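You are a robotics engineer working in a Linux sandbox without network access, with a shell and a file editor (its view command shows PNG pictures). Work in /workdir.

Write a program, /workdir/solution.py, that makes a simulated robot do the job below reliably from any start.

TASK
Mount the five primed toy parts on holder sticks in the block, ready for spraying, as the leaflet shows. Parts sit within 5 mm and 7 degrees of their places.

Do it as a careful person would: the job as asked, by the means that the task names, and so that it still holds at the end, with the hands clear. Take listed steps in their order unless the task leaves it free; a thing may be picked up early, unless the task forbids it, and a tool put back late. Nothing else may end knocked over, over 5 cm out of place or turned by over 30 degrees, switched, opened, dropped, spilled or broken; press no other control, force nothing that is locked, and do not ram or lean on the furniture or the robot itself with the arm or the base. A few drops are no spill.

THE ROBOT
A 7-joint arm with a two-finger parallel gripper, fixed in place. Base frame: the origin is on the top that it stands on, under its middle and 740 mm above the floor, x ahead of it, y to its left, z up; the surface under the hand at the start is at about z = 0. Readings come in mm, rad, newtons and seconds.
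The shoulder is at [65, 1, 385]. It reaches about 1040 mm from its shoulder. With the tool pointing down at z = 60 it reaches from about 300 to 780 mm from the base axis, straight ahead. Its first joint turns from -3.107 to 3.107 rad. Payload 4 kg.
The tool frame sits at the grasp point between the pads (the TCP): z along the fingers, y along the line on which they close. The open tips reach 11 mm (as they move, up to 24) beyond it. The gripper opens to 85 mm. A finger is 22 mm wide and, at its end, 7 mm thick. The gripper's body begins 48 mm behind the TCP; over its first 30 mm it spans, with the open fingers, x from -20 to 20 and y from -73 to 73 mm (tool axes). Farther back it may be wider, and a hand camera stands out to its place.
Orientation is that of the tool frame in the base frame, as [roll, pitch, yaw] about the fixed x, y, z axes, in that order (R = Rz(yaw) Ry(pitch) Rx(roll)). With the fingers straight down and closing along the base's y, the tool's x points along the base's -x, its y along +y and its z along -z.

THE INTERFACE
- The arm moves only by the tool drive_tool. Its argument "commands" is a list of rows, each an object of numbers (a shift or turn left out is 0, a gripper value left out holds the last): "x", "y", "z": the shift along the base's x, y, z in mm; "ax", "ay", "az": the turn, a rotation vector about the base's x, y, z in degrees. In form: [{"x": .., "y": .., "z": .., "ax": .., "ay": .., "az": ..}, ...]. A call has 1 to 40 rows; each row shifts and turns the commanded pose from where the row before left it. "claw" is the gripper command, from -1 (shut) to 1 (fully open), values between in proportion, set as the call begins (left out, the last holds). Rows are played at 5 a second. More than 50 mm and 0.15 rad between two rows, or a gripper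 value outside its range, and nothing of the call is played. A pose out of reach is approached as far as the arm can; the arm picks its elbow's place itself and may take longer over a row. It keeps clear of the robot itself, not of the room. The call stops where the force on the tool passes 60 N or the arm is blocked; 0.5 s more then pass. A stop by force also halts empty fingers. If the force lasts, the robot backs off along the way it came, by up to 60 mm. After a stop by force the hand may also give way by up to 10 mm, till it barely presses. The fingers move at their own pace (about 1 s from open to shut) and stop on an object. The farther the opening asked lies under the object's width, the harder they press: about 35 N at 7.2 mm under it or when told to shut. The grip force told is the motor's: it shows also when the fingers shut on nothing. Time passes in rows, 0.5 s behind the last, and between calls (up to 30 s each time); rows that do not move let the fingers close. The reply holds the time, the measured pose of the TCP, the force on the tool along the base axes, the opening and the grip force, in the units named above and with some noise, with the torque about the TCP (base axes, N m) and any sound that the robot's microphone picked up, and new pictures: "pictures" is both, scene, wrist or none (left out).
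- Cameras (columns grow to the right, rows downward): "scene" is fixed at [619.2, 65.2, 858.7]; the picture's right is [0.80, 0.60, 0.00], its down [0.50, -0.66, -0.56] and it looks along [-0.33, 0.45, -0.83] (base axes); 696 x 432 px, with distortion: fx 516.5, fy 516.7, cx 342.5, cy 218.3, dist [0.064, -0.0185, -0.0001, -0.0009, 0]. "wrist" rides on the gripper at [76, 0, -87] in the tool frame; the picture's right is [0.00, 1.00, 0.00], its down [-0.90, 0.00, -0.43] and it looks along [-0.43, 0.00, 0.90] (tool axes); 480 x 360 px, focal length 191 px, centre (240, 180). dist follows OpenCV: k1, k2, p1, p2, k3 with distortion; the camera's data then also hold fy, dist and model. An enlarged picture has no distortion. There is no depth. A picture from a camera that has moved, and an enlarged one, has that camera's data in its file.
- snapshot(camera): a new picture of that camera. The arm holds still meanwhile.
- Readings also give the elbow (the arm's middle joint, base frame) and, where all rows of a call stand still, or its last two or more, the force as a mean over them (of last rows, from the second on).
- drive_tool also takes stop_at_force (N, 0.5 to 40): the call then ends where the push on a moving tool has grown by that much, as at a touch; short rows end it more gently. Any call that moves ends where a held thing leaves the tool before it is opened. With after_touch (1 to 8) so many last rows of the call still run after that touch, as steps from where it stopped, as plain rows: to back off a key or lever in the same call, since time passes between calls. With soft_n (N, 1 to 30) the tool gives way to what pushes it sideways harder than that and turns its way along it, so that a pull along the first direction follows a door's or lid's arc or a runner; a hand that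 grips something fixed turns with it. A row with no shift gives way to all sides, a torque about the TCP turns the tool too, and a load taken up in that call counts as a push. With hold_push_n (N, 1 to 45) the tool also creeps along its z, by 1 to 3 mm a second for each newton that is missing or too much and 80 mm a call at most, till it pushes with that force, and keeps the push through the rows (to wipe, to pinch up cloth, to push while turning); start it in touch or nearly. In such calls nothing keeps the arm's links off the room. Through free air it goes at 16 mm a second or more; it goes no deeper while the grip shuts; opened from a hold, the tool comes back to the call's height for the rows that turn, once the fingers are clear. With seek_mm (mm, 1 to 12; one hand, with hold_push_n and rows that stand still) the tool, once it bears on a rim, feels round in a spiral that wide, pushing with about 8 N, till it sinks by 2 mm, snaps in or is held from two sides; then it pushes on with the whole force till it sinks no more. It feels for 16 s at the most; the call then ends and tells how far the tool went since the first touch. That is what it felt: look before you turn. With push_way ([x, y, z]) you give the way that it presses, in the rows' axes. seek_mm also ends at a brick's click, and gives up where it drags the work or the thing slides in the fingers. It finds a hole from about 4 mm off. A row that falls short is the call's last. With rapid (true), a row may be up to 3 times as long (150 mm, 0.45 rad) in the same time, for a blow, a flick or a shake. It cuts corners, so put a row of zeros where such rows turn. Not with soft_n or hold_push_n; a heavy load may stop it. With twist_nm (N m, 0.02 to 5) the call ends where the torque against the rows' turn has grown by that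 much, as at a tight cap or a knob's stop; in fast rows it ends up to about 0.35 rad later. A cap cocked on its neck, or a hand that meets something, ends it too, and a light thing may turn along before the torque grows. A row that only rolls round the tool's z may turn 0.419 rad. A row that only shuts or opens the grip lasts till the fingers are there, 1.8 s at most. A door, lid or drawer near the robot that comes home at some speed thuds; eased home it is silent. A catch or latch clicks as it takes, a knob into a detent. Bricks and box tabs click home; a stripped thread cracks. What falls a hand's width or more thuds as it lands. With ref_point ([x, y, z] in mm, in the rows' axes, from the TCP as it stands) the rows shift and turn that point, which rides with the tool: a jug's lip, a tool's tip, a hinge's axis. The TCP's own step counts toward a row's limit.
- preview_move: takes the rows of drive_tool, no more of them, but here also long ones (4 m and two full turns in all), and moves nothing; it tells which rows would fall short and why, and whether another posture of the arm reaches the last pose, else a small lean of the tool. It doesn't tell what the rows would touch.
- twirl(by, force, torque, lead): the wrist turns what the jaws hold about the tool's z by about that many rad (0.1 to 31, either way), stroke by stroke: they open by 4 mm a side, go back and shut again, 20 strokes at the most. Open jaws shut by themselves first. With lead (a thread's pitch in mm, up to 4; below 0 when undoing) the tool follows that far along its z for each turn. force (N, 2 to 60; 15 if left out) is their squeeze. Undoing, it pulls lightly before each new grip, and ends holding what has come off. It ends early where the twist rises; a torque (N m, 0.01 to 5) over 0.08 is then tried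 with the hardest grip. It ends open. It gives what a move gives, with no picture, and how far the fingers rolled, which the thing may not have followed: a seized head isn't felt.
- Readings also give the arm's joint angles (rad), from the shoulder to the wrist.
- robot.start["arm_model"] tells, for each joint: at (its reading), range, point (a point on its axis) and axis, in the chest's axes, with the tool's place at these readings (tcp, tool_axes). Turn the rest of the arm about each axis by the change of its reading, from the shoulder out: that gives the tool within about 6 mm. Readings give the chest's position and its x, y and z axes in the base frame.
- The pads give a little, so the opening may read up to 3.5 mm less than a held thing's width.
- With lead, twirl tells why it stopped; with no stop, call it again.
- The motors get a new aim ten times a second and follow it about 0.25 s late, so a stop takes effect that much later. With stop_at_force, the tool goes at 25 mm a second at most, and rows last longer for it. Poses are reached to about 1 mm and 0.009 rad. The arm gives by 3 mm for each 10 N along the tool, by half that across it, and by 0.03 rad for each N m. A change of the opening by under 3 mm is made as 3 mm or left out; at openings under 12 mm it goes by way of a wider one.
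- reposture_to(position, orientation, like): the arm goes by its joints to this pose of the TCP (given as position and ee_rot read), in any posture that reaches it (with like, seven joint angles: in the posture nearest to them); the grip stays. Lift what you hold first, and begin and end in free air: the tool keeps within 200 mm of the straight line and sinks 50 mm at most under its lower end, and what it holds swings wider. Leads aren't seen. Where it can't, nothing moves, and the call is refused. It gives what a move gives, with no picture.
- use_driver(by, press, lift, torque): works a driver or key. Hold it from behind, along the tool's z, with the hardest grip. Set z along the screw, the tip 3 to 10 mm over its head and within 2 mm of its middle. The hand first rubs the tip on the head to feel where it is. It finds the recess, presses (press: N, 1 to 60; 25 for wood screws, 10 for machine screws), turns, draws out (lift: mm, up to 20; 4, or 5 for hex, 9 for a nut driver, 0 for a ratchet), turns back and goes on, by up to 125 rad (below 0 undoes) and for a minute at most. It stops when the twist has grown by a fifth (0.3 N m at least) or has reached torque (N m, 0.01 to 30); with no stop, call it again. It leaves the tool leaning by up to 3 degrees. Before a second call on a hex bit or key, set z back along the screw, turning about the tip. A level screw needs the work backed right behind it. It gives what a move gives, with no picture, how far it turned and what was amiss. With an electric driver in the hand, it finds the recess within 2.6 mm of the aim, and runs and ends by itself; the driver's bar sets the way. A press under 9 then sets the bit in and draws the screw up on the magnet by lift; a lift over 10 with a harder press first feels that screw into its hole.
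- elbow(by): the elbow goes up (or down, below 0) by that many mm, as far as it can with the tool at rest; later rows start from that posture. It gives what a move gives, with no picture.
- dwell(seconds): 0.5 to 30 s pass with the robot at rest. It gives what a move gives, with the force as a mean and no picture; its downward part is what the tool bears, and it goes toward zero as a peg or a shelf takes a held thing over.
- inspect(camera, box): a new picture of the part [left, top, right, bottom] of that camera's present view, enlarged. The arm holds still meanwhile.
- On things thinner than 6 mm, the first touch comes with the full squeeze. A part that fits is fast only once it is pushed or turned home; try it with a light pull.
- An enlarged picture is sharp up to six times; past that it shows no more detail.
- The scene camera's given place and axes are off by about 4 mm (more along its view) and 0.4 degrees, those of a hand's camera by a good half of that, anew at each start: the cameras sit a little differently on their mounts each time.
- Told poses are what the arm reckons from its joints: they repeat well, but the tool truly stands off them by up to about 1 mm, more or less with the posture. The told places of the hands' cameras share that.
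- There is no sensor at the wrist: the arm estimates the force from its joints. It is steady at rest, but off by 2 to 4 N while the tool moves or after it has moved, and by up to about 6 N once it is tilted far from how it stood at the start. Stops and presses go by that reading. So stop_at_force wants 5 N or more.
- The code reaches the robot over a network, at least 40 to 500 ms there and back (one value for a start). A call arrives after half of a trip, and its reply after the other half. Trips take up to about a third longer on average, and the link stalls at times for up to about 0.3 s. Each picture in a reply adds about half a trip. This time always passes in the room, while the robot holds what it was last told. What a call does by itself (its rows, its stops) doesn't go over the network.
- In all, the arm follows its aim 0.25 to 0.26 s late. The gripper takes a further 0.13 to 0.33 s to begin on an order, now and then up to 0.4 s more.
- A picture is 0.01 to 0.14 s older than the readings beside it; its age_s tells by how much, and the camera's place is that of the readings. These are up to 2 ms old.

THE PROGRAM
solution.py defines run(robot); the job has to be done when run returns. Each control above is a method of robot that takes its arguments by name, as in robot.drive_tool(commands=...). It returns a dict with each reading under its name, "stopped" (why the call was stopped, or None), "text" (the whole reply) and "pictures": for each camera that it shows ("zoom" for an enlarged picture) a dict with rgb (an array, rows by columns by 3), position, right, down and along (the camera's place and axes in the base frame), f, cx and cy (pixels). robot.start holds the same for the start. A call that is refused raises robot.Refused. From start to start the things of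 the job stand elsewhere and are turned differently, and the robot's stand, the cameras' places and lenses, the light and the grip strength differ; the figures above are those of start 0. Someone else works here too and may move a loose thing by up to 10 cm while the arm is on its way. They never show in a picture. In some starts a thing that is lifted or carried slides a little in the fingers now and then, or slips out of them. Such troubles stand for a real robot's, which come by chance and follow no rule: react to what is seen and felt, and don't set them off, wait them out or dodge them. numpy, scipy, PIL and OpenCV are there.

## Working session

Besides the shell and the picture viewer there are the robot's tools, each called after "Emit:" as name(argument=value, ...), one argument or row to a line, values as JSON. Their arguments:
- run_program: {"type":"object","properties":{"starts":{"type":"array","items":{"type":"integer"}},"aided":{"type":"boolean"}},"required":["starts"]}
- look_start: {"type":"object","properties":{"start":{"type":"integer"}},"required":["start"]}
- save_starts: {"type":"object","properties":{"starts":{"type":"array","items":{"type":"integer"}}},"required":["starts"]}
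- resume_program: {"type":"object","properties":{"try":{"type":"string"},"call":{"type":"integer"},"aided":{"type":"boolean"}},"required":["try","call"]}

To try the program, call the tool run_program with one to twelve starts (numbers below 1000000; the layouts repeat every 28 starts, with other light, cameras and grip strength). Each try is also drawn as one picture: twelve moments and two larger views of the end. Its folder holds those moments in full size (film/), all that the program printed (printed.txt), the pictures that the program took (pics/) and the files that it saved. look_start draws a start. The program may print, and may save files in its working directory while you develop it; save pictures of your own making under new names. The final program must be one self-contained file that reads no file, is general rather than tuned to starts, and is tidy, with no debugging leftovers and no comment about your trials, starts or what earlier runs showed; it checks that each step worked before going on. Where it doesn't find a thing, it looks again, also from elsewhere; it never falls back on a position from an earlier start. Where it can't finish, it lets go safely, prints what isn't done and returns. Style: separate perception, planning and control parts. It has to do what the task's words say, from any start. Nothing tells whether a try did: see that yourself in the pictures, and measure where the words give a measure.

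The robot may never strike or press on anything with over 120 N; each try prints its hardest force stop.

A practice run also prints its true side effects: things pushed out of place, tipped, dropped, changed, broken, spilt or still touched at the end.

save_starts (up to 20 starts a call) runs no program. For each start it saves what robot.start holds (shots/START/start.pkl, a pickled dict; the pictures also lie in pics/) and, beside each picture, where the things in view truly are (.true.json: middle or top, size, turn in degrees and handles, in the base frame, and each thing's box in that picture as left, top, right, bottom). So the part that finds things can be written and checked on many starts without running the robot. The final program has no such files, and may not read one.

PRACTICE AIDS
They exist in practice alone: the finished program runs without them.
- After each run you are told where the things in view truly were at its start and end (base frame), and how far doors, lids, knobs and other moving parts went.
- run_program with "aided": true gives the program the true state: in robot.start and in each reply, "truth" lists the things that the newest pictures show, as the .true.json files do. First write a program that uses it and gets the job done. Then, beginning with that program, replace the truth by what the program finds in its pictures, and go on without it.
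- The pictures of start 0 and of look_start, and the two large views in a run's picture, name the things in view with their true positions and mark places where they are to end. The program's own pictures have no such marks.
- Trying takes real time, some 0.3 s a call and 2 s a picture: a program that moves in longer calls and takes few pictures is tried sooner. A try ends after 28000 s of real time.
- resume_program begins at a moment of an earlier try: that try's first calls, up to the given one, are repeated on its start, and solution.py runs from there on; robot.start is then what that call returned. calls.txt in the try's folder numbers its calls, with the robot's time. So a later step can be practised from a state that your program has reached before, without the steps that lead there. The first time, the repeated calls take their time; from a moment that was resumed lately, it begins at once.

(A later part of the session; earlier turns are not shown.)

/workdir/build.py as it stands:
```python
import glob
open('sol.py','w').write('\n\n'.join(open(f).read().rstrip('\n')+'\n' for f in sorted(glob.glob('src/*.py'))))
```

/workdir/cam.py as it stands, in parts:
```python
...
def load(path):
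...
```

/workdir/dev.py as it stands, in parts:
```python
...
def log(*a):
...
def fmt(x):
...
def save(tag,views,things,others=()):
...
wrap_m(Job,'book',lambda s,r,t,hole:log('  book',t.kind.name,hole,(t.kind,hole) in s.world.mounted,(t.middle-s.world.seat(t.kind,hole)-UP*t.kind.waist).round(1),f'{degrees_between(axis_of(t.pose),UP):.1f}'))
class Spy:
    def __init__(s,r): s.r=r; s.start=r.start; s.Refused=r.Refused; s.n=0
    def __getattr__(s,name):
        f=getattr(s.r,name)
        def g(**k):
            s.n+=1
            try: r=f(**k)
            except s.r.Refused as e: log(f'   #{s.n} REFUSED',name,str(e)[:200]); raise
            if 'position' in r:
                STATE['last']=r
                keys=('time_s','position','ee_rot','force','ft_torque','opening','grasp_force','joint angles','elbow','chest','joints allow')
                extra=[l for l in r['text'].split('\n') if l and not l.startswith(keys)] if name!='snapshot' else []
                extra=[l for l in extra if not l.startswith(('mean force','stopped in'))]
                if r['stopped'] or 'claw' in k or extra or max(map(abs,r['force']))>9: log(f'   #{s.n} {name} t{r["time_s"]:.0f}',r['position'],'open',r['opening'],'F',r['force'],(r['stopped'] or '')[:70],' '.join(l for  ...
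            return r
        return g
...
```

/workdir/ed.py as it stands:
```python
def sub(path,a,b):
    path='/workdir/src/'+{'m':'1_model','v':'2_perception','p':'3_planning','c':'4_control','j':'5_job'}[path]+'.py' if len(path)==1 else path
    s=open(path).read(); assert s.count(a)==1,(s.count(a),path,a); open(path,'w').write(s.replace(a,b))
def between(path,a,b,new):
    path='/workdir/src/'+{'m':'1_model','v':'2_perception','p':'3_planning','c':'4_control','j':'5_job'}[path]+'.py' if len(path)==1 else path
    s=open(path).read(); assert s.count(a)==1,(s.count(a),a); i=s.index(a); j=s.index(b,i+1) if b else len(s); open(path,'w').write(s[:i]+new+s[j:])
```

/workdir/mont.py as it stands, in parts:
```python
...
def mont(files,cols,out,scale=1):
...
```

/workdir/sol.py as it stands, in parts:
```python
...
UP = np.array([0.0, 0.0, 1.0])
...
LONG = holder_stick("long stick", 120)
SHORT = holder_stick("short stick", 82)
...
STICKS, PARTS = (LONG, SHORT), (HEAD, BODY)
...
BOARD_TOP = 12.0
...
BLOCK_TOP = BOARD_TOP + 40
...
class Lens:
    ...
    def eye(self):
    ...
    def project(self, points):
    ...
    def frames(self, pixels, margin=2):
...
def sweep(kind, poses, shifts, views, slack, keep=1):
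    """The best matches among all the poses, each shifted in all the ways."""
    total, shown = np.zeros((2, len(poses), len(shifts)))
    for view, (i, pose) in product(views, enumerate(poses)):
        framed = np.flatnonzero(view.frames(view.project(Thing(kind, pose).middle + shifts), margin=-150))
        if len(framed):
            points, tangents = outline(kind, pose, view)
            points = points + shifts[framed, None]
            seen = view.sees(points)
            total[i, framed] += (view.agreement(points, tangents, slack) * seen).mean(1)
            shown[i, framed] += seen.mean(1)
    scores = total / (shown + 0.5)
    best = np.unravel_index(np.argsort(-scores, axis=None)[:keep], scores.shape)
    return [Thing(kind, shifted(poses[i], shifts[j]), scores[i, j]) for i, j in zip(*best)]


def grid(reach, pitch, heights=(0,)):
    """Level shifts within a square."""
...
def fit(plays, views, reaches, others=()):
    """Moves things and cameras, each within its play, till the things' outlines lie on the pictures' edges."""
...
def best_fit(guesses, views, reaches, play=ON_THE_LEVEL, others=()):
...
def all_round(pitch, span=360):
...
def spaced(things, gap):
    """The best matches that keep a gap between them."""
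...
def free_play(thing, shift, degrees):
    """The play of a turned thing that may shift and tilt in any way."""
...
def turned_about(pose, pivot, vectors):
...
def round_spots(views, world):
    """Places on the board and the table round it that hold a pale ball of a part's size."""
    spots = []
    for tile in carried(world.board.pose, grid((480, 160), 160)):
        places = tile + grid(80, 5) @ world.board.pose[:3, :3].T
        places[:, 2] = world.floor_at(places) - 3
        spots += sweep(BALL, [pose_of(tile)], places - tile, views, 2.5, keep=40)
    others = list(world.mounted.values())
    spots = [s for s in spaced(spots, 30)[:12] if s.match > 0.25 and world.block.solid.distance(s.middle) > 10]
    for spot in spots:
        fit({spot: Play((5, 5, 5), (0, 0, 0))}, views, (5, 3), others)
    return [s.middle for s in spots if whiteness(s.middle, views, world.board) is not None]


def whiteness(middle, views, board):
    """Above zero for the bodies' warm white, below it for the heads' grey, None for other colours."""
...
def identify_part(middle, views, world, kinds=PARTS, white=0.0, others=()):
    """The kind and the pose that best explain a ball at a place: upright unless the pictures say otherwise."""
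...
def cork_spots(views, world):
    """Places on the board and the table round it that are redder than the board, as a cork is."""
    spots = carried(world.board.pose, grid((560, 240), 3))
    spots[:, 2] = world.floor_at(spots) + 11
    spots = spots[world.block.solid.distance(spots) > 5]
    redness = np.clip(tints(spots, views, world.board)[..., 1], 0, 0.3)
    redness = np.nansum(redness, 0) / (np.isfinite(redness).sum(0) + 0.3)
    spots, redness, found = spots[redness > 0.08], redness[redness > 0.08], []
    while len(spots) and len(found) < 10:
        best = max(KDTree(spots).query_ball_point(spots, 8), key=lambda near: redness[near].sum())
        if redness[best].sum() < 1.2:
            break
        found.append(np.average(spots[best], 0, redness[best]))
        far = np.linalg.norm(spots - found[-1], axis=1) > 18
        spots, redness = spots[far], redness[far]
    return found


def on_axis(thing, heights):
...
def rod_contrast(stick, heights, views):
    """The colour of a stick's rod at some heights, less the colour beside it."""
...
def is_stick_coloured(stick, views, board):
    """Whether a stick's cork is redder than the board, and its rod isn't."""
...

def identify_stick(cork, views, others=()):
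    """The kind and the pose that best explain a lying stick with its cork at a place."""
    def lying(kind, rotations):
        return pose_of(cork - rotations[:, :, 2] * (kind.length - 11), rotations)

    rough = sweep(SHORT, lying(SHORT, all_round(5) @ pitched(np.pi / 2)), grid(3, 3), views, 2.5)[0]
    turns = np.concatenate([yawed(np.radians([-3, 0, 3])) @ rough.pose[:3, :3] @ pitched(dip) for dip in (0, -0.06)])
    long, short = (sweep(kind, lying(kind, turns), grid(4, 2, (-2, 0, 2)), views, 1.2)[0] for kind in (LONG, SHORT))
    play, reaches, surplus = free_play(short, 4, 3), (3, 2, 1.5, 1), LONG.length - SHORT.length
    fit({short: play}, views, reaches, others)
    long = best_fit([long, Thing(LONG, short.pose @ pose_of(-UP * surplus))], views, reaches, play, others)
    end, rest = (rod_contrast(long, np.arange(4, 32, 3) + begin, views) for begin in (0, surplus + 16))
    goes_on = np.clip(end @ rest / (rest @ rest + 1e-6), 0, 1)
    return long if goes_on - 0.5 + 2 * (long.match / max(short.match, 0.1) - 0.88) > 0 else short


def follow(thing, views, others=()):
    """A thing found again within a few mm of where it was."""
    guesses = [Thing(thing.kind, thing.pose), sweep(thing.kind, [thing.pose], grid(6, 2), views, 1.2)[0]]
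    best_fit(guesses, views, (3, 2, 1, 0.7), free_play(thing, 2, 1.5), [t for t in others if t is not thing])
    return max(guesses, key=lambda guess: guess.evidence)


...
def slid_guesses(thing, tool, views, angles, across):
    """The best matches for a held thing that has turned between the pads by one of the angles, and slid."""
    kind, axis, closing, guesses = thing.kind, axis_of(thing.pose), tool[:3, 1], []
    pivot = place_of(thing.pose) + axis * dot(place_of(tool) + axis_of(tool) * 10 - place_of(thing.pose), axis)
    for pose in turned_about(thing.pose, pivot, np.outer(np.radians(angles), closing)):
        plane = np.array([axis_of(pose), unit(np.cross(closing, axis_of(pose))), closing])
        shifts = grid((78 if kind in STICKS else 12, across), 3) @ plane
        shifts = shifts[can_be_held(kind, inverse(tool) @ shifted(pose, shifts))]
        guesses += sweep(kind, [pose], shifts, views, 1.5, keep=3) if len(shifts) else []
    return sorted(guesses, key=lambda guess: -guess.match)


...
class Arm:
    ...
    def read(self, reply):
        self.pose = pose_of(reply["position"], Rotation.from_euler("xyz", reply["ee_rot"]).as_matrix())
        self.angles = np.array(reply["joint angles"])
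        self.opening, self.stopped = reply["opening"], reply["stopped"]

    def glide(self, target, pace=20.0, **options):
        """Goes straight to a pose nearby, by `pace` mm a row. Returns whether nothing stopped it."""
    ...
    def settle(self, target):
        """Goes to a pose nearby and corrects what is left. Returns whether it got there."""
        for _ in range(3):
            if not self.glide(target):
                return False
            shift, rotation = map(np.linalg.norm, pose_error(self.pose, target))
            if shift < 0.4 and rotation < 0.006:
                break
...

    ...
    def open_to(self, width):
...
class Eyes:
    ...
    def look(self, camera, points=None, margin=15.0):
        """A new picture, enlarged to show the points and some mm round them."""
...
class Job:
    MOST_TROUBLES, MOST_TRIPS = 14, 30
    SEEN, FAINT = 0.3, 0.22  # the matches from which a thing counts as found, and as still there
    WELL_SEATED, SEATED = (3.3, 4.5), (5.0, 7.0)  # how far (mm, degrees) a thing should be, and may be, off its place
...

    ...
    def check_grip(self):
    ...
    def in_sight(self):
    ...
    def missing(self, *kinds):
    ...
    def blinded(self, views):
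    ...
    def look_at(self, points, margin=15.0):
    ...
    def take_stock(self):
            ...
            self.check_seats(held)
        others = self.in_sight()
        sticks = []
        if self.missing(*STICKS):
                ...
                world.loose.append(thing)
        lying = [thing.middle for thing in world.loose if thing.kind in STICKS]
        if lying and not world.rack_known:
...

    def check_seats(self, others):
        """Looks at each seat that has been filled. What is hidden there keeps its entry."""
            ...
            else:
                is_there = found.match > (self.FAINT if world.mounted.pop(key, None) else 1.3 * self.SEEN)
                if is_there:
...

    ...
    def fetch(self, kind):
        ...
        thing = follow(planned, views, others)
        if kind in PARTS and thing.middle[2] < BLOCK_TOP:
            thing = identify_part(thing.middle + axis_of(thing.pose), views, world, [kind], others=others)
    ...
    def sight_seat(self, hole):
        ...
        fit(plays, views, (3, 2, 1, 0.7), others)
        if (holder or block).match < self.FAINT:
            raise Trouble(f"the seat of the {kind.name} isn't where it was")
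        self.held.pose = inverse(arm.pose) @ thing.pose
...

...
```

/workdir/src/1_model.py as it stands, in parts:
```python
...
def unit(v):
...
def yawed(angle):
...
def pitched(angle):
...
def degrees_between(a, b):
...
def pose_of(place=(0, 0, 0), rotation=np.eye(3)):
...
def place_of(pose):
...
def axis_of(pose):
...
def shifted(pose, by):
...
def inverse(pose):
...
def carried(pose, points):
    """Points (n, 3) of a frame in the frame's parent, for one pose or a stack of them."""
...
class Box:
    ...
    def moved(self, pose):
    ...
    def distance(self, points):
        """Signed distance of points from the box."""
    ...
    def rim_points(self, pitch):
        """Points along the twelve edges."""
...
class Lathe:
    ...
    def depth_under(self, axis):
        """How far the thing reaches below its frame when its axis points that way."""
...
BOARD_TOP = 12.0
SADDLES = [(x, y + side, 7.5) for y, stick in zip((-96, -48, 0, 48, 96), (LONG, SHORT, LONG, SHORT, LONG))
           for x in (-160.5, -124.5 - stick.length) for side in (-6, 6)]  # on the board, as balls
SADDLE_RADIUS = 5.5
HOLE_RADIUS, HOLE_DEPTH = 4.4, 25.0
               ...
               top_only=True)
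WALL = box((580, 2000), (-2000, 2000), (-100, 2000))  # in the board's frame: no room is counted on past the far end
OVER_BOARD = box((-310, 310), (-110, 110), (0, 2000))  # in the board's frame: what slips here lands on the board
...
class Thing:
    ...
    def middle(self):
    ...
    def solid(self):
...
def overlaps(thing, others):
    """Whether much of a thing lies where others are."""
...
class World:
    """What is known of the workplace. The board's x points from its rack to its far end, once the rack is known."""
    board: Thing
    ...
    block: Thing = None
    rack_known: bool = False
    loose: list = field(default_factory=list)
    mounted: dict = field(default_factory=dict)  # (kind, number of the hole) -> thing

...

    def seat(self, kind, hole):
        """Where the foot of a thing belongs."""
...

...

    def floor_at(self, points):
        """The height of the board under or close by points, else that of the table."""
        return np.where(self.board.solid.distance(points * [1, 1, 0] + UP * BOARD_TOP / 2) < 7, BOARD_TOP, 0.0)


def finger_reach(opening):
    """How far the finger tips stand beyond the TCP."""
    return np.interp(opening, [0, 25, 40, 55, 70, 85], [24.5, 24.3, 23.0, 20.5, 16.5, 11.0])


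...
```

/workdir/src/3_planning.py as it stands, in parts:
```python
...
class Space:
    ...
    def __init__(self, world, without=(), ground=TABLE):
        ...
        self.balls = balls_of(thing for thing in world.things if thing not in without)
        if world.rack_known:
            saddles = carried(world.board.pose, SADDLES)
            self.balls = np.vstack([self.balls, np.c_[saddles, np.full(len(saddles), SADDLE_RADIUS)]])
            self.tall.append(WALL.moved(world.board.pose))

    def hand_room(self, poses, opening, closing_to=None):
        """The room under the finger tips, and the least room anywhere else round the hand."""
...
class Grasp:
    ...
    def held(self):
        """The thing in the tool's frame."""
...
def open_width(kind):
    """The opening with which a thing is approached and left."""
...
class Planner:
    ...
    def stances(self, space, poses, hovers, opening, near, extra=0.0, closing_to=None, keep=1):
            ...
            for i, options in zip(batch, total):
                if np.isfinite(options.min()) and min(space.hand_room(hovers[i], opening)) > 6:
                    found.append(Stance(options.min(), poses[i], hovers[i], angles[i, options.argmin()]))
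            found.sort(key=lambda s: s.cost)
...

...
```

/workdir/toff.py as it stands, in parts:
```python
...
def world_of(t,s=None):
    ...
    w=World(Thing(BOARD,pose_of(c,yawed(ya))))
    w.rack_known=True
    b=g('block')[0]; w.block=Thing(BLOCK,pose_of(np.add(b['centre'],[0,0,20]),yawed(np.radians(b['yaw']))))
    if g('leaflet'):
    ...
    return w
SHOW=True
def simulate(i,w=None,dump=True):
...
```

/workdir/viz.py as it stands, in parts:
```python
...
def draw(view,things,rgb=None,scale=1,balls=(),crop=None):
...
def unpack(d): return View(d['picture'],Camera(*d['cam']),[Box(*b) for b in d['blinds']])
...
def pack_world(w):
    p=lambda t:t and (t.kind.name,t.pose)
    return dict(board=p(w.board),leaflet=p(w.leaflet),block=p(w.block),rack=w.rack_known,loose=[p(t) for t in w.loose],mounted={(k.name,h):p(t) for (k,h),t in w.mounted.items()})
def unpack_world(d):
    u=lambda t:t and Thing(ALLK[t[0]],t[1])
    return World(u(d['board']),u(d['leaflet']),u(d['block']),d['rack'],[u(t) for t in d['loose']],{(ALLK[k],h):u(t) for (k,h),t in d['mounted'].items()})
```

View /workdir/my/b.png

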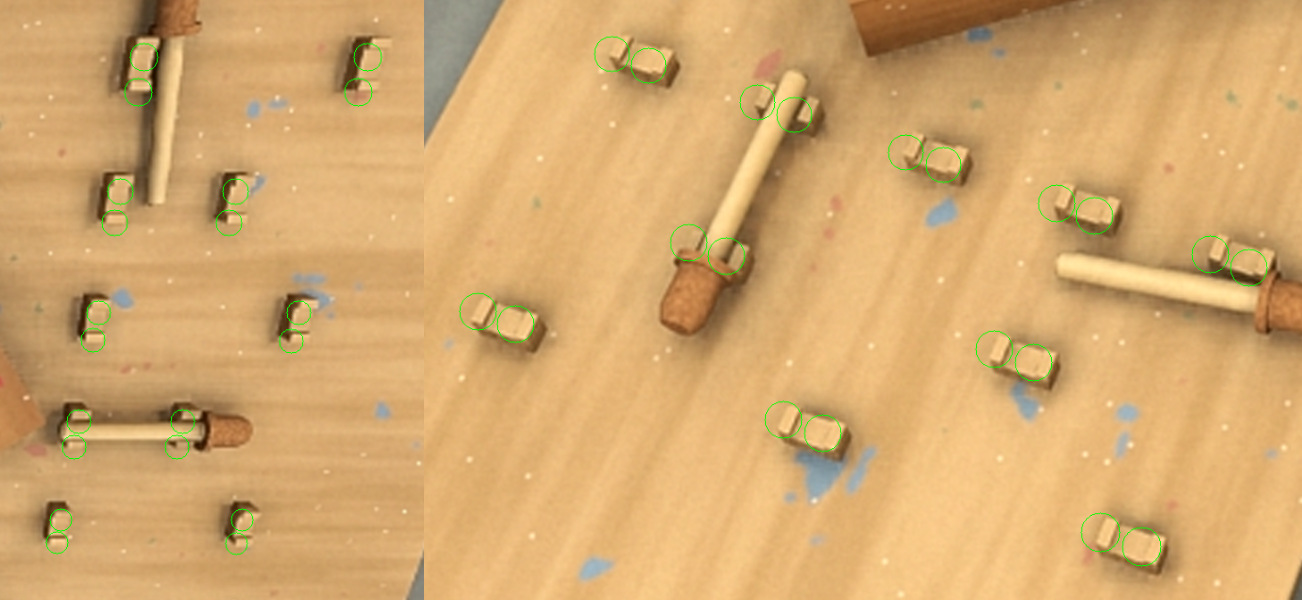

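View /workdir/my/a.png

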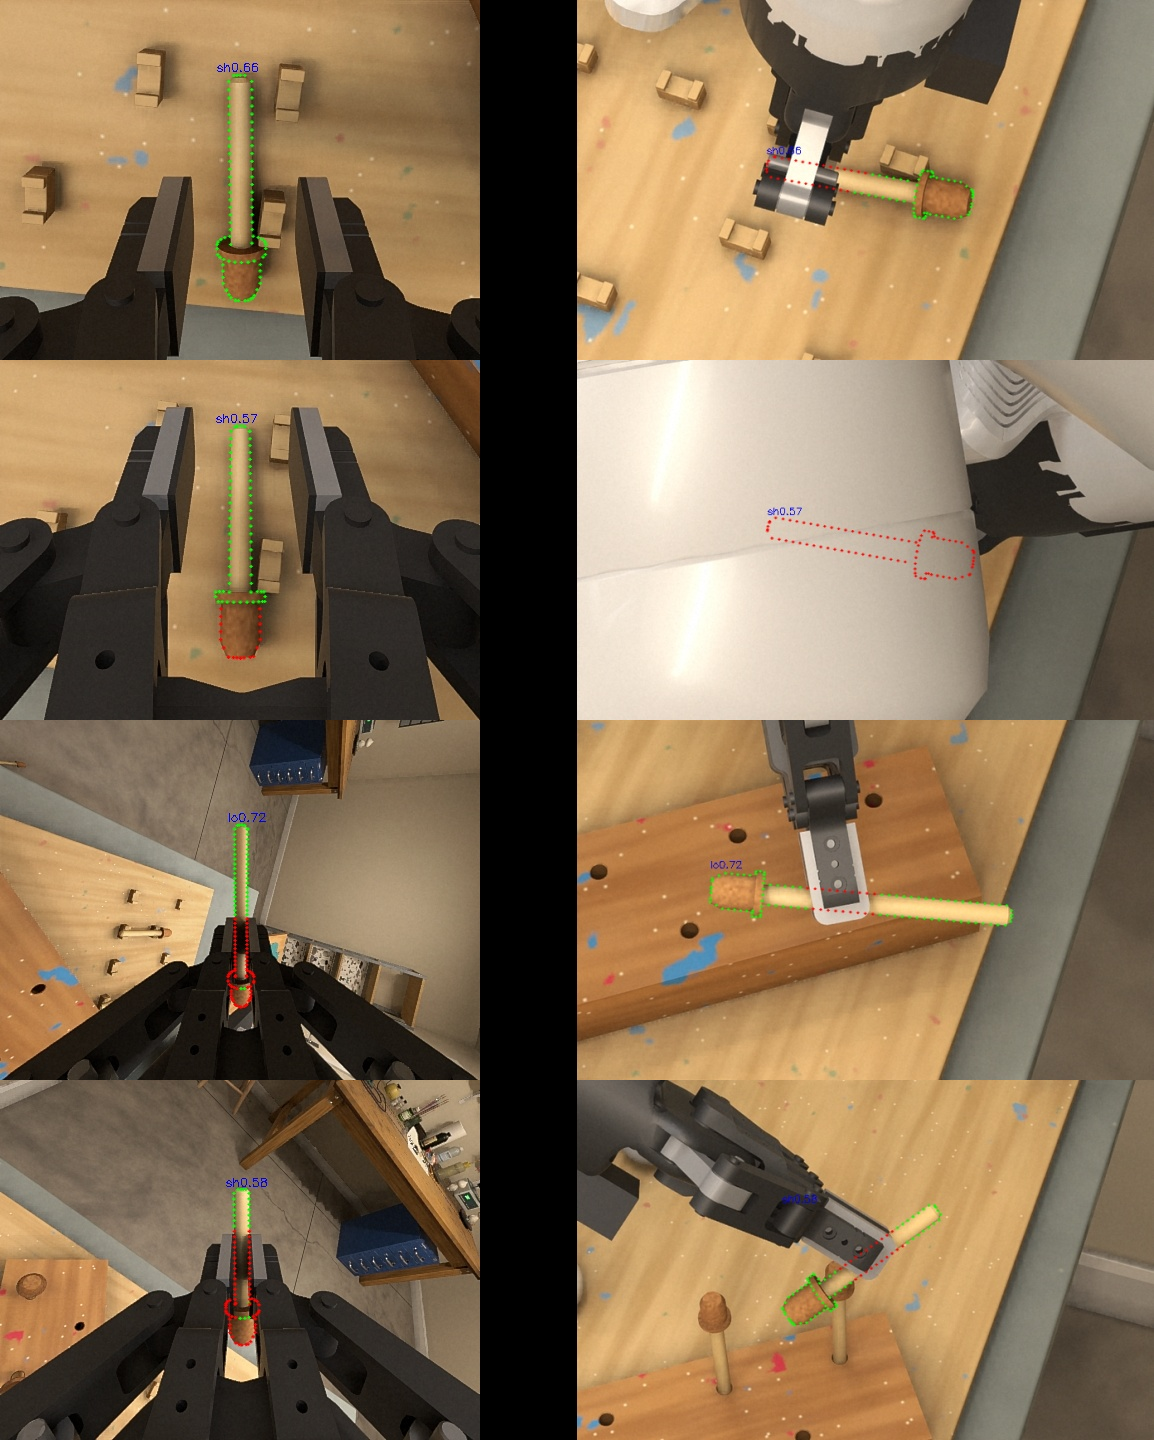

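```bash
cd /workdir; cat > t14.py <<'E'
from viz import *
import glob,re
for d in sorted(glob.glob('runs/02[1-6]*')):
    ps=sorted(glob.glob(d+'/*stock.pkl'))
    if not ps: continue
    b=pickle.load(open(ps[-1],'rb'))['world']['board'][1]
    l=next(l for l in open(d+'/log.txt') if ' stock [' in l)
    out=[]
    for k,p in re.findall(r"'(long |short)@\[(.*?)\]",l):
        m=carried(inverse(b),[[float(x) for x in p.split()]])[0]; kind=LONG if k=='long ' else SHORT
        out.append((m[0]+kind.waist+150,m[1]-48*round(m[1]/48)))
    out=np.array(out); print(d[5:],'median',np.median(out,0).round(1),'spread',np.ptp(out,axis=0).round(1),len(out))
E
python3 t14.py
```

```text
022_start34 median [-0.1 -4.2] spread [0.4 0.8] 4
022_start36 median [ 0.5 -4.2] spread [0.4 1.2] 5
022_start40 median [ 0.4 -3.1] spread [0.3 1.8] 5
022_start43 median [-0.1 -5.2] spread [0.2 1. ] 5
025_start28 median [-0.1 -4. ] spread [0.7 0.9] 5
025_start29 median [-0.1 -4.1] spread [0.5 0.9] 5
025_start54 median [ 1.4 -3.5] spread [1.3 0.6] 5
025_start62 median [ 0.  -4.1] spread [0.9 1.5] 5
025_start64 median [-0.1 -4.5] spread [1.9 0.7] 5
025_start68 median [ 0.5 -3.2] spread [0.2 0.3] 5
026_start13 median [ 0.1 -3.8] spread [0.2 1.4] 5
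026_start20 median [ 0.2 -3. ] spread [0.2 0.8] 5
```

```bash
cd /workdir; cat > e4.py <<'E'
from ed import *
between('m','SADDLES = [','SADDLE_RADIUS','''LANE = 48.0  # the pitch of the sticks in their rack
SADDLES = [(x, (lane - 2) * LANE + side, 7.5) for lane, stick in enumerate((LONG, SHORT, LONG, SHORT, LONG))
           for x in (-160.5, -124.5 - stick.length) for side in (-6, 6)]  # in the rack's frame, as balls
''')
sub('m',"# in the board's frame: no room is counted","# in the rack's frame: no room is counted")
sub('m','''    """What is known of the workplace. The board's x points from its rack to its far end, once the rack is known."""''','''    """What is known of the workplace."""''')
sub('m','    rack_known: bool = False\n','    rack: np.ndarray = None\n')
between('m','    def floor_at(','\n\ndef finger_reach','''    def floor_at(self, points):
        """The height of the block under points, or of the board under or close by them, else that of the table."""
        flat = points * [1, 1, 0]
        return np.select([self.block.solid.distance(flat + UP * (BLOCK_TOP - 10)) < 1,
                          self.board.solid.distance(flat + UP * BOARD_TOP / 2) < 7], [BLOCK_TOP, BOARD_TOP], 0.0)
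''')
sub('p','''        if world.rack_known:
            saddles = carried(world.board.pose, SADDLES)''','''        if world.rack is not None:
            saddles = carried(world.rack, SADDLES)''')
sub('p','WALL.moved(world.board.pose)','WALL.moved(world.rack)')
sub('p','''                if np.isfinite(options.min()) and min(space.hand_room(hovers[i], opening)) > 6:
''','''                if (np.isfinite(options.min()) and min(space.hand_room(hovers[i], opening)) > 6
                        and (not closing_to or space.hand_room(poses[i], closing_to)[1] > -1)):
''')
sub('v','def follow(thing','''def find_rack(board, sticks):
    """The rack's frame: the board's, with x towards its far end and with the lanes where the sticks lie."""
    along, across, _ = carried(inverse(board.pose), [stick.middle for stick in sticks]).T
    aside = np.median((across + LANE / 2) % LANE - LANE / 2)
    return board.pose @ pose_of((0, aside, 0), yawed(np.pi * (np.median(along) > 0)))


def follow(thing''')
between('j','        lying = [thing.middle for','    def check_seats','''        lying = [thing for thing in world.loose if thing.kind in STICKS]
        if lying and world.rack is None:
            world.rack = find_rack(world.board, lying)

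''')
sub('j','''        if (holder or block).match < self.FAINT:
            raise''','''        seat = holder if holder and holder.shown > 0.2 else block
        if seat.shown > 0.2 and seat.match < self.FAINT:
            raise''')
sub('c','''        self.opening, self.stopped = reply["opening"], reply["stopped"]
''','''        self.opening, self.stopped, self.force = reply["opening"], reply["stopped"], np.linalg.norm(reply["force"])
''')
sub('c','''        """Goes to a pose nearby and corrects what is left. Returns whether it got there."""
        for _ in range(3):
            if not self.glide(target):''','''        """Goes to a pose nearby and corrects what is left, unless it touches something. Returns whether it got there."""
        for _ in range(3):
            if self.force > 10 or not self.glide(target):''')
sub('/workdir/viz.py',"rack=w.rack_known","rack=w.rack")
sub('/workdir/viz.py',"u(d['block']),d['rack'],","u(d['block']),d['rack'] if isinstance(d['rack'],np.ndarray) else (d['board'][1]@pose_of((0,-4,0)) if d['rack'] else None),")
sub('/workdir/toff.py',"    w.rack_known=True\n","    w.rack=w.board.pose\n")
sub('/workdir/toff.py',"SHOW=True","SHOW=False")
sub('/workdir/dev.py',"'stopped in'))]\n","'stopped in','stops so far'))]\n")
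E
python3 e4.py && python3 build.py; export OMP_NUM_THREADS=1; (python3 toff.py $(seq 0 2 27) > my/o0.txt 2>&1 &  python3 toff.py $(seq 1 2 27) > my/o1.txt 2>&1; wait); cat my/o0.txt my/o1.txt | sed 's/ B[01]:.*//' | cut -c1-240; grep -c "NO\|SET" my/o0.txt my/o1.txt
```

```text
0 40s L0:1.2+1.0(30/60) L1:2.0+1.8(20/70) L2:4.7+3.5(22/75) S0:1.4+1.8(45/45) S1:5.0+2.1(47/45)
2 22s L2:1.0+0.8(35/55) L1:0.7+0.7(40/50) L0:0.9+1.2(25/65) S1:0.9+1.8(30/60) S0:1.4+1.7(35/55)
4 45s L2:1.0+1.0(40/50) L1:1.0+0.8(35/55) L0:2.6+0.5(55/35) S1:1.0+3.2(35/55) S0:2.1+2.8(50/40)
6 48s L0:1.1+1.2(25/65) L1:1.0+2.6(15/75) L2:2.8+2.6(17/75) S0:1.9+3.4(30/60) S1:2.0+4.0(25/65)
8 26s L0:0.9+1.0(35/55) L1:1.0+0.9(40/50) L2:1.3+0.5(50/40) S0:1.6+1.3(45/45) S1:1.4+2.0(45/45)
10 38s L2:0.7+1.0(40/50) L1:1.1+0.7(45/45) L0:0.9+0.8(45/45) S1:0.9+3.2(35/55) S0:1.3+3.0(40/50)
12 48s L0:1.9+1.9(15/75) L1:2.9+2.0(15/75) L2:3.9+2.3(10/80) S0:2.7+2.7(20/70) S1:2.8+3.4(15/75)
14 23s L2:1.0+0.8(35/55) L1:0.7+0.7(40/50) L0:1.1+1.7(15/75) S1:1.5+1.5(40/50) S0:1.2+1.5(45/45)
16 41s L2:1.0+1.0(35/55) L1:0.9+0.9(40/50) L0:2.8+0.5(55/35) S1:2.8+1.2(50/40) S0:2.2+2.6(45/45)
18 25s L0:0.6+1.0(30/60) L1:0.9+1.0(25/65) L2:0.7+0.6(40/50) S0:0.9+1.3(45/45) S1:1.0+1.4(45/45)
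20 42s L2:1.2+0.8(35/55) L1:3.0+1.1(36/55) L0:5.3+2.2(13/80) S1:1.3+2.4(25/65) S0:4.0+2.3(21/70)
22 41s L0:0.6+1.1(25/65) L1:0.9+0.8(35/55) L2:2.8+0.6(55/35) S0:1.0+3.1(45/45) S1:3.1+1.4(41/50)
24 20s L2:0.9+0.9(30/60) L1:0.7+0.9(35/55) L0:1.4+1.3(25/65) S1:1.3+1.8(45/45) S0:1.1+1.8(45/45)
26 16s L2:1.0+0.9(35/55) L1:1.0+0.9(40/50) L0:2.3+0.5(55/35) S1:1.2+1.8(35/55) S0:2.4+1.4(50/40)
1 27s L0:0.9+0.8(35/55) L1:0.7+0.9(35/55) L2:0.9+0.6(45/45) S0:0.9+1.8(35/55) S1:1.7+1.3(50/40)
3 51s L0:1.4+2.0(15/75) L1:2.9+2.2(10/80) L2:5.2+2.7(9/85) S0:3.1+4.4(20/70) S1:5.2+5.6(22/75)
5 44s L2:0.9+0.9(35/55) L1:0.7+0.7(40/50) L0:3.2+0.7(50/40) S1:0.9+2.9(45/45) S0:1.2+3.2(35/55)
7 44s L2:0.6+0.8(35/55) L1:0.9+0.9(35/55) L0:0.8+0.9(40/50) S1:1.1+3.1(45/45) S0:1.0+3.1(30/60)
9 26s L0:1.3+1.0(30/60) L1:1.2+0.6(45/45) L2:4.3+0.5(60/30) S0:1.1+1.6(35/55) S1:3.2+1.7(50/40)
11 26s L2:1.0+0.9(35/55) L1:0.7+0.7(40/50) L0:1.0+0.7(45/45) S1:2.1+1.4(30/60) S0:2.3+1.1(30/60)
13 37s L2:1.3+0.8(35/55) L1:1.2+0.7(45/45) L0:5.0+0.5(65/25) S1:2.6+1.0(50/40) S0:3.3+2.9(36/55)
15 28s L2:1.2+1.0(35/55) L1:1.7+0.6(50/40) L0:5.9+0.9(61/30) S1:2.0+1.6(50/40) S0:4.2+1.7(55/35)
17 41s L2:1.0+0.9(35/55) L1:0.9+0.9(40/50) L0:2.9+0.5(55/35) S1:1.2+3.0(45/45) S0:1.6+3.3(45/45)
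19 36s L2:1.3+0.7(40/50) L1:1.3+0.6(50/40) L0:5.2+0.5(61/30) S1:1.0+3.2(35/55) S0:3.6+3.3(55/35)
21 34s L2:1.2+1.0(30/60) L1:1.7+1.0(50/40) L0:5.5+0.9(55/35) S1:1.8+1.7(30/60) S0:5.1+3.0(22/75)
23 35s L2:0.9+1.0(35/55) L1:0.9+1.0(35/55) L0:2.1+0.5(50/40) S1:1.9+1.5(50/40) S0:1.3+3.0(45/45)
25 32s L0:0.9+0.8(35/55) L1:0.7+1.0(35/55) L2:2.8+0.9(41/50) S0:1.9+1.5(50/40) S1:1.9+2.5(50/40)
27 23s L0:1.0+0.7(35/55) L1:0.6+0.9(30/60) L2:1.7+0.5(50/40) S0:0.9+1.7(35/55) S1:1.2+1.7(35/55)
my/o0.txt:0
my/o1.txt:1
```

```bash
cd /workdir; cat > e5.py <<'E'
from ed import *
sub('v','''def identify_stick(cork''','''def resloped(stick, views, others=()):
    """A lying stick with its slope searched anew if it matches poorly: either end may rest on something."""
    if stick.match > 0.42:
        return stick
    cork, level = on_axis(stick, [stick.kind.length - 11])[0], unit(np.cross(axis_of(stick.pose), UP))
    poses = turned_about(stick.pose, cork, np.radians(grid((24, 8), 4)[:, :2]) @ [level, UP])
    guesses = sweep(stick.kind, poses, grid(6, 3, range(-6, 13, 3)), views, 1.5, keep=3)
    best = best_fit(guesses, views, (3, 2, 1.5, 1), free_play(stick, 4, 3), others)
    return best if best.match > stick.match + 0.06 else stick


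def identify_stick(cork''')
between('v','''    play, reaches, surplus = free_play(short''','def find_rack','''    for stick in (long, short):
        fit({stick: free_play(stick, 4, 3)}, views, (3, 2, 1.5, 1), others)
    return long_or_short(long, resloped(short, views, others), views, others)


def long_or_short(long, short, views, others):
    """Of two guesses for one stick, the one that ends where its rod does."""
    surplus = LONG.length - SHORT.length
    lengthened = Thing(LONG, short.pose @ pose_of(-UP * surplus))
    long = best_fit([long, lengthened], views, (3, 2, 1.5, 1), free_play(short, 4, 3), others)
    end, rest = (rod_contrast(long, np.arange(4, 32, 3) + begin, views) for begin in (0, surplus + 16))
    goes_on = np.clip(end @ rest / (rest @ rest + 1e-6), 0, 1)
    return long if goes_on - 0.5 + 2 * (long.match / max(short.match, 0.1) - 0.88) > 0 else short


def sticks_at_block(kind, views, world, others):
    """The best matches for a stick that lies on the block or leans on it."""
    block, guesses = world.block, []
    places = carried(block.pose, grid((210, 150), 4)) * [1, 1, 0]
    floors, distances = world.floor_at(places), block.solid.distance(places + UP * (BLOCK_TOP - 10))
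    for tilt in [kind.lying_tilt] + [np.radians(90 + way * slope) for way in (-1, 1) for slope in range(21, 66, 6)]:
        near = (floors == BLOCK_TOP) if tilt == kind.lying_tilt else (floors < BLOCK_TOP) & (distances < 50 * abs(np.tan(tilt)) + 10)
        for rotation in all_round(6) @ pitched(tilt):
            axis = rotation[:, 2]
            pose = pose_of(-axis * [1, 1, 0] * kind.length * (axis[2] < 0) + UP * kind.depth_under(axis), rotation)
            shifts, balls = places[near] + np.outer(floors[near], UP), Thing(kind, pose).balls()[::2]
            gaps = (block.solid.distance(balls[:, :3] + shifts[:, None]) - balls[:, 3]).min(1)
            guesses += sweep(kind, [pose], shifts[abs(gaps) < 2.5], views, 2.5)
    guesses = sorted(guesses, key=lambda guess: -guess.match)[:24]
    for guess in guesses:
        fit({guess: free_play(guess, 4, 4)}, views, (4, 3, 2, 1), others)
    return spaced([guess for guess in guesses if guess.shown > 0.8], 20)


''')
sub('v','''    best = np.unravel_index(np.argsort(-scores, axis=None)[:keep], scores.shape)
''','''    best = np.unravel_index(np.argsort(-scores, axis=None)[:keep], scores.shape)
''')
sub('v','''        guesses += sweep(kind, [pose], shifts, views, 1.5, keep=3) if len(shifts) else []
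''','''        guesses += sweep(kind, [pose], shifts, views, 1.5, keep=3)
''')
E
python3 e5.py && python3 build.py; cat > t15.py <<'E'
from viz import *
import sys,time
f=pickle.load(open(sys.argv[1],'rb')); w=unpack_world(f['world']); views=[unpack(v) for v in f['views']]
vs=[v for v in views if v.frames(v.project(w.block.middle[None]),20)[0]][:4]; print(len(vs))
allg=[]
for k in STICKS:
    t=time.time(); g=sticks_at_block(k,vs,w,w.things); allg+=g[:2]
    print(k.name,f'{time.time()-t:.0f}s',[(x.middle.round(0),round(degrees_between(axis_of(x.pose),UP)),round(x.match,2),round(x.shown,1),is_stick_coloured(x,vs,w.board)) for x in g[:4]])
mont([cv2.resize(draw(v,allg,scale=2),(800,550)) for v in vs],2,'my/a.png')
E
ls runs/025_start64/*stock.pkl | head -6; OMP_NUM_THREADS=1 python3 t15.py runs/025_start64/o037_stock.pkl
```

```text
runs/025_start64/o012_stock.pkl
runs/025_start64/o037_stock.pkl
runs/025_start64/o048_stock.pkl
runs/025_start64/o058_stock.pkl
runs/025_start64/o069_stock.pkl
runs/025_start64/o147_stock.pkl
4
long stick 31s [(array([538., 193.,  30.]), 126, np.float64(0.61), np.float64(3.9), np.True_), (array([464., 151.,  17.]), 121, np.float64(0.27), np.float64(1.9), np.False_), (array([618.,  17.,  36.]), 116, np.float64(0.24), np.float64(3.3), np.False_), (array([476., 102.,  41.]), 68, np.float64(0.19), np.float64(3.0), np.False_)]
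short stick 23s [(array([538., 192.,  30.]), 124, np.float64(0.54), np.float64(3.9), np.True_), (array([617.,  47.,  44.]), 128, np.float64(0.24), np.float64(3.3), np.False_), (array([490., 126.,  12.]), 67, np.float64(0.12), np.float64(3.1), np.False_)]
```

View /workdir/my/a.png

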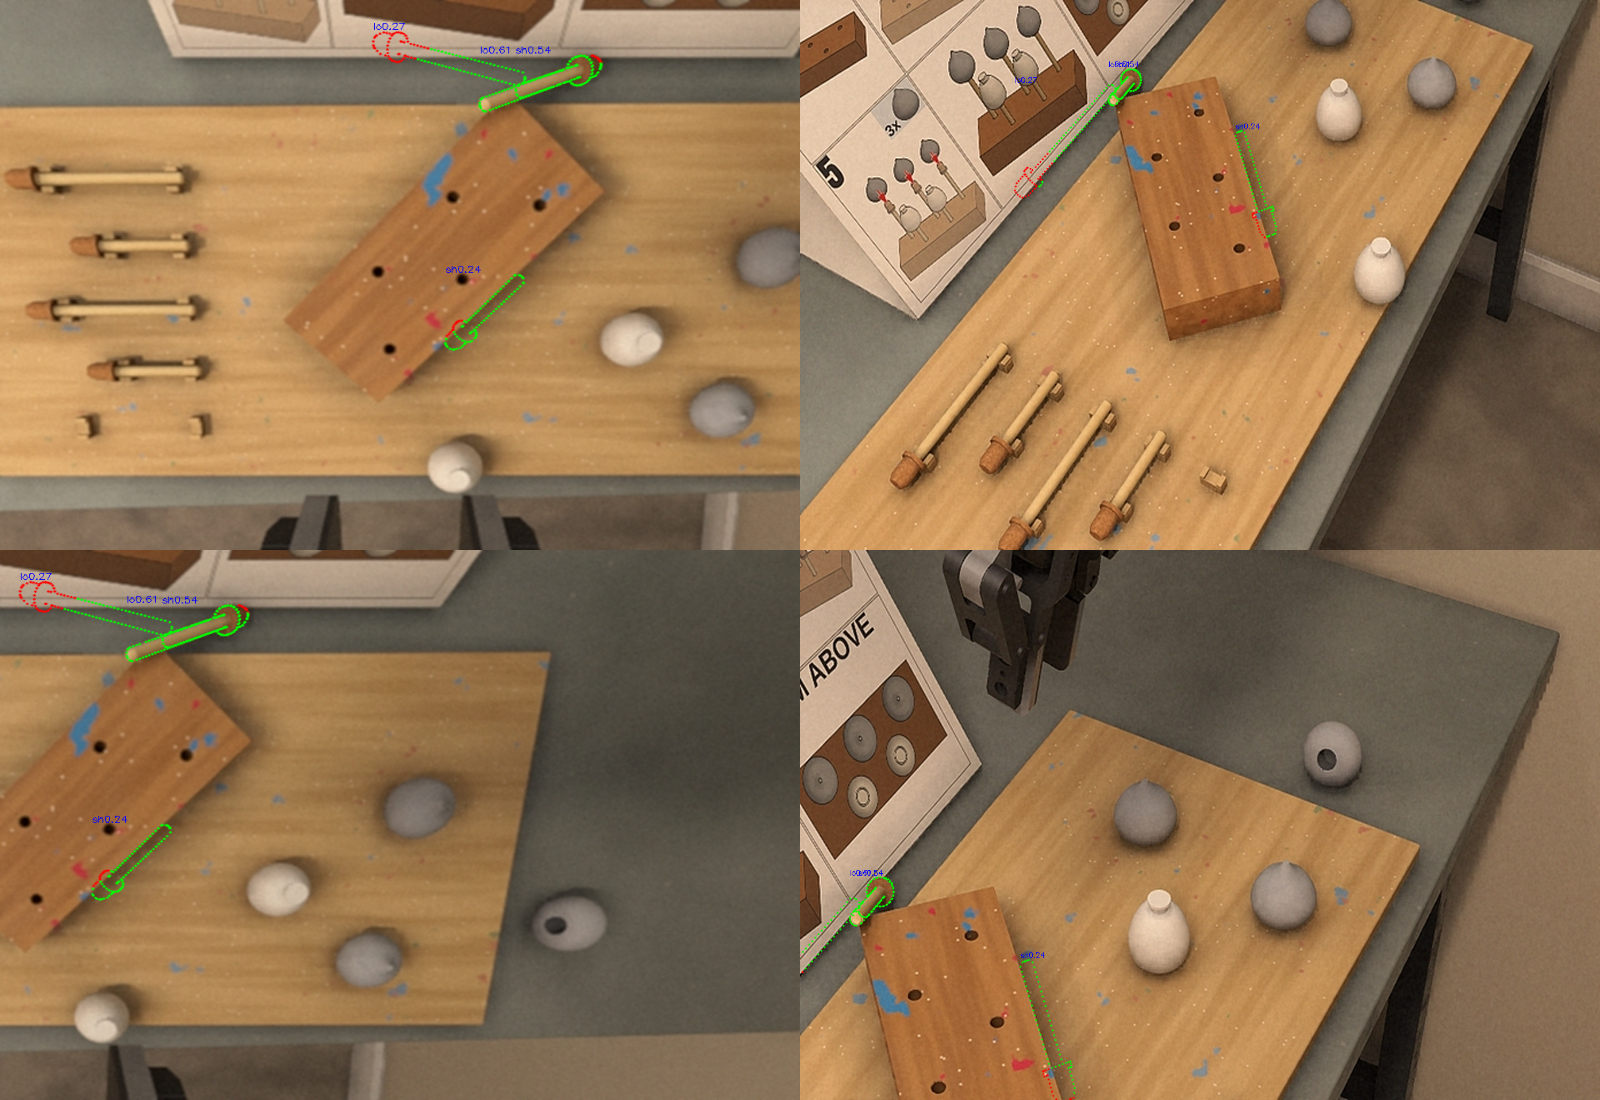

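```bash
cd /workdir; python3 - <<'E'
import glob,re,numpy as np
a=[]
for p in glob.glob('runs/02[1-6]*/log.txt'):
    l=next((l for l in open(p) if ' stock [' in l),'')
    a+=[float(x) for x in re.findall(r"'(?:long |short)@\[.*?\]t[\d.]+m([\d.]+)",l)]
print(np.percentile(a,[0,5,25,50,100]),len(a))
E
cat > e6.py <<'E'
from ed import *
between('j','''        others = self.in_sight()
        sticks = []''','''        lying = [thing for thing in world.loose''','''        for thing in sorted(self.spot_sticks(views) + self.spot_parts(views), key=lambda t: -t.match):
            if thing.match > self.FAINT and self.missing(thing.kind) and not overlaps(thing, self.in_sight()):
                world.loose.append(thing)
''')
sub('j','''    def check_seats(''','''    def spot_sticks(self, views):
        """Candidates for the missing sticks: where corks show on the board, and at the block if those are too few."""
        world, others = self.world, self.in_sight()
        sticks = [identify_stick(cork, views, others) for cork in cork_spots(views, world) if self.missing(*STICKS)]
        sticks = [stick for stick in sticks if is_stick_coloured(stick, views, world.board)]
        for kind in STICKS:
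            if sum(stick.kind is kind and stick.match > self.CLEAR for stick in sticks) < self.missing(kind):
                close = self.look_at(world.block.solid.rim_points(300), 100)
                sticks += [stick for stick in sticks_at_block(kind, close, world, others)
                           if stick.match > self.SEEN and is_stick_coloured(stick, close, world.board)]
        return sticks

    def spot_parts(self, views):
        """Candidates for the missing parts."""
        world, others, parts = self.world, self.in_sight(), []
        for middle in round_spots(views, world):
            if sum(part.match > self.CLEAR for part in parts) >= self.missing(*PARTS):
                break
            close = self.blinded([self.eyes.look(self.eyes.scene, middle[None], 45)]) + views
            parts.append(identify_part(middle, close, world, PARTS, whiteness(middle, views, world.board), others))
        return parts

    def check_seats(''')
sub('j','''    SEEN, FAINT = 0.3, 0.22  # the matches from which a thing counts as found, and as still there''','''    CLEAR, SEEN, FAINT = 0.39, 0.3, 0.22  # the matches from which a thing counts as certain, as found, as still there''')
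sub('j','else 1.3 * self.SEEN)','else self.CLEAR)')
sub('v','''    spots = [s for s in spaced(spots, 30)[:12] if s.match > 0.25 and world.block.solid.distance(s.middle) > 10]
''','''    spots = [s for s in spaced(spots, 30)[:12] if s.match > 0.25 and world.block.solid.distance(s.middle) > 10]
''')
sub('v',"    spots = spots[world.block.solid.distance(spots) > 5]\n","    spots = spots[world.block.solid.distance(spots) > 12]\n")
sub('j',"if kind in PARTS and thing.middle[2] < BLOCK_TOP:","if kind in PARTS and thing.middle[2] < world.floor_at(thing.middle) + 30:")
sub('j','''        if kind in PARTS and thing.middle[2] <''','''        if kind in STICKS and abs(axis_of(thing.pose)[2]) < 0.5:
            thing = resloped(thing, views, others)
        if kind in PARTS and thing.middle[2] <''')
sub('/workdir/dev.py','class Spy:','''DROPS={}; TRIP=[0]
def inject(name,where):
    f=getattr(Job,name)
    def g(self,*a,**k):
        d=DROPS.get(TRIP[0])
        if where=='pick': TRIP[0]+=1; r=f(self,*a,**k); d=DROPS.get(TRIP[0])
        if d and d[0]==where and self.held:
            del DROPS[TRIP[0]]; log('INJECT DROP',d)
            to=np.array(d[1],float)@(self.world.block.pose[:3,:3].T if where=='seat' else np.eye(3))
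            self.arm.glide(shifted(self.arm.pose,to))
            if len(d)>2: self.arm.glide(turned_about(self.arm.pose,place_of(self.arm.pose),self.arm.pose[:3,1]*d[2]))
            self.arm.open_to(open_width(self.held.kind)); self.arm.open_to(0); self.check_grip()
        return r if where=='pick' else f(self,*a,**k)
    setattr(Job,name,g)
inject('fetch','pick'); inject('sight_seat','seat')
_sab=sol.sticks_at_block
def sab_(kind,views,world,others):
    r=_sab(kind,views,world,others); log('    at_block',[fmt(t) for t in r[:3]],save('at_block',views,r[:3])); return r
sol.sticks_at_block=sab_
class Spy:''')
E
python3 e6.py && python3 build.py; cat > solution.py <<'E'
import sys; sys.path.insert(0,'/workdir')
import dev
dev.TROUBLES=12
dev.DROPS.update({1:('seat',(12,-15,-40)),3:('pick',(0,20,-30)),7:('seat',(10,10,-30)),11:('seat',(18,0,-30))})
from dev import run
E
```

```text
[0.35  0.388 0.42  0.46  0.58 ] 79
```

Emit:
run_program(
  starts=[2,7],
)

```text
start 2: the program ran to its end; ended at 3090 s after 964 calls; force stops 0; side effects: batch stick0 on the floor; picture: runs/027_start2/film.png
truly, at the start (base frame, mm): stick block middle [409.0, 469.0, 32.0], turned 87.0 degrees; long holder stick middle [529.0, 253.0, 25.0], turned 177.0 degrees; long holder stick middle [434.0, 257.0, 25.0], turned 177.0 degrees; long holder stick middle [338.0, 262.0, 25.0], turned 177.0 degrees; short holder stick middle [482.0, 274.0, 25.0], turned 177.0 degrees; short holder stick middle [386.0, 279.0, 25.0], turned 177.0 degrees; primed toy head middle [520.0, 516.0, 34.0], turned -37.0 degrees; primed toy head middle [567.0, 758.0, 34.0], turned -154.0 degrees; primed toy head middle [308.0, 542.0, 34.0], turned -98.0 degrees; primed toy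 body middle [418.0, 791.0, 37.0], turned 1.0 degrees; primed toy body middle [307.0, 454.0, 37.0], turned 13.0 degrees
truly, at the end (base frame, mm): stick block middle [409.0, 469.0, 32.0], turned 87.0 degrees; long holder stick middle [390.0, 539.0, 87.0], turned -6.0 degrees; long holder stick middle [372.0, 285.0, 19.0], turned 177.0 degrees; short holder stick middle [433.0, 503.0, 68.0], turned -56.0 degrees; short holder stick middle [387.0, 279.0, 25.0], turned 179.0 degrees; primed toy head middle [520.0, 516.0, 34.0], turned -37.0 degrees; primed toy head middle [567.0, 758.0, 34.0], turned -154.0 degrees; primed toy head middle [308.0, 542.0, 34.0], turned -98.0 degrees; primed toy body middle [418.0, 791.0, 37.0], turned 1.0 degrees; primed toy body middle [307.0, 454.0, 37.0], turned 13.0 degrees; spraying stand leaflet middle [157.0, 591.0, 133.0], turned 92.0 degrees; work board middle [439.0, 467.0, 12.0], turned 87.0 degrees
Trouble: the long stick has left the fingers; Trouble: the long stick has left the fingers; Not all things are in sight.; Trouble: the long stick has left the fingers; Not all things are in sight.; Not all things are in sight.; Trouble: no long stick can be gripped; Not all things are in sight.; Trouble: no long stick can be gripped; Not all things are in sight.; Trouble: no long stick can be gripped; Not all things are in sight.; Trouble: no long stick can be gripped; Trouble: no long stick can be gripped; Not all things are in sight.; Trouble: no long stick can be gripped; Not all things are in sight.; Trouble: no short stick can be gripped; Not all things are in sight.; Trouble: the grip on the short stick failed at an opening of 26 mm; Not all things are in sight.; Trouble: no long stick can be gripped; Not mounted: 2 x long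 stick, 1 x short stick, 2 x body, 3 x head [3894s]

start 7: the program ran to its end; ended at 849 s after 591 calls; force stops 0; side effects: none; picture: runs/027_start7/film.png
truly, at the start (base frame, mm): stick block middle [397.0, 248.0, 32.0], turned -10.0 degrees; long holder stick middle [529.0, 110.0, 25.0], turned -179.0 degrees; long holder stick middle [433.0, 109.0, 25.0], turned -179.0 degrees; long holder stick middle [337.0, 108.0, 25.0], turned -179.0 degrees; short holder stick middle [481.0, 129.0, 25.0], turned -179.0 degrees; short holder stick middle [385.0, 128.0, 25.0], turned -179.0 degrees; primed toy head middle [538.0, 417.0, 34.0], turned -94.0 degrees; primed toy head middle [489.0, 640.0, 34.0], turned 40.0 degrees; primed toy head middle [358.0, 411.0, 34.0], turned 52.0 degrees; primed toy body middle [552.0, 329.0, 37.0], turned 146.0 degrees; primed toy body middle [339.0, 585.0, 37.0], turned 172.0 degrees; spraying stand leaflet middle [126.0, 371.0, 133.0], turned 97.0 degrees; work board middle [427.0, 319.0, 12.0], turned 91.0 degrees
truly, at the end (base frame, mm): stick block middle [392.0, 248.0, 32.0], turned -10.0 degrees; long holder stick middle [327.0, 282.0, 87.0], turned 129.0 degrees; long holder stick middle [465.0, 257.0, 87.0], turned -175.0 degrees; long holder stick middle [396.0, 269.0, 87.0], turned -175.0 degrees; short holder stick middle [354.0, 232.0, 68.0], turned -77.0 degrees; short holder stick middle [422.0, 219.0, 68.0], turned -84.0 degrees; primed toy head middle [535.0, 416.0, 34.0], turned -94.0 degrees; primed toy head middle [488.0, 639.0, 34.0], turned 39.0 degrees; primed toy head middle [355.0, 412.0, 34.0], turned 52.0 degrees; primed toy body middle [421.0, 219.0, 117.0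], turned -171.0 degrees; primed toy body middle [435.0, 248.0, 69.0], turned 121.0 degrees; work board middle [423.0, 319.0, 12.0], turned 90.0 degrees; spraying stand leaflet middle [126.0, 371.0, 133.0], turned 97.0 degrees
Trouble: the long stick has left the fingers; Trouble: the long stick has left the fingers; Trouble: the long stick doesn't go onto its seat; Trouble: a body isn't where it was; Trouble: the short stick has left the fingers; Trouble: the body has left the fingers; Trouble: no body can be gripped; Trouble: no body can be gripped; Trouble: no body can be gripped; Trouble: no body can be gripped; Trouble: no body can be gripped; Trouble: no body can be gripped; Not mounted: 1 x body, 3 x head [1029s]
```

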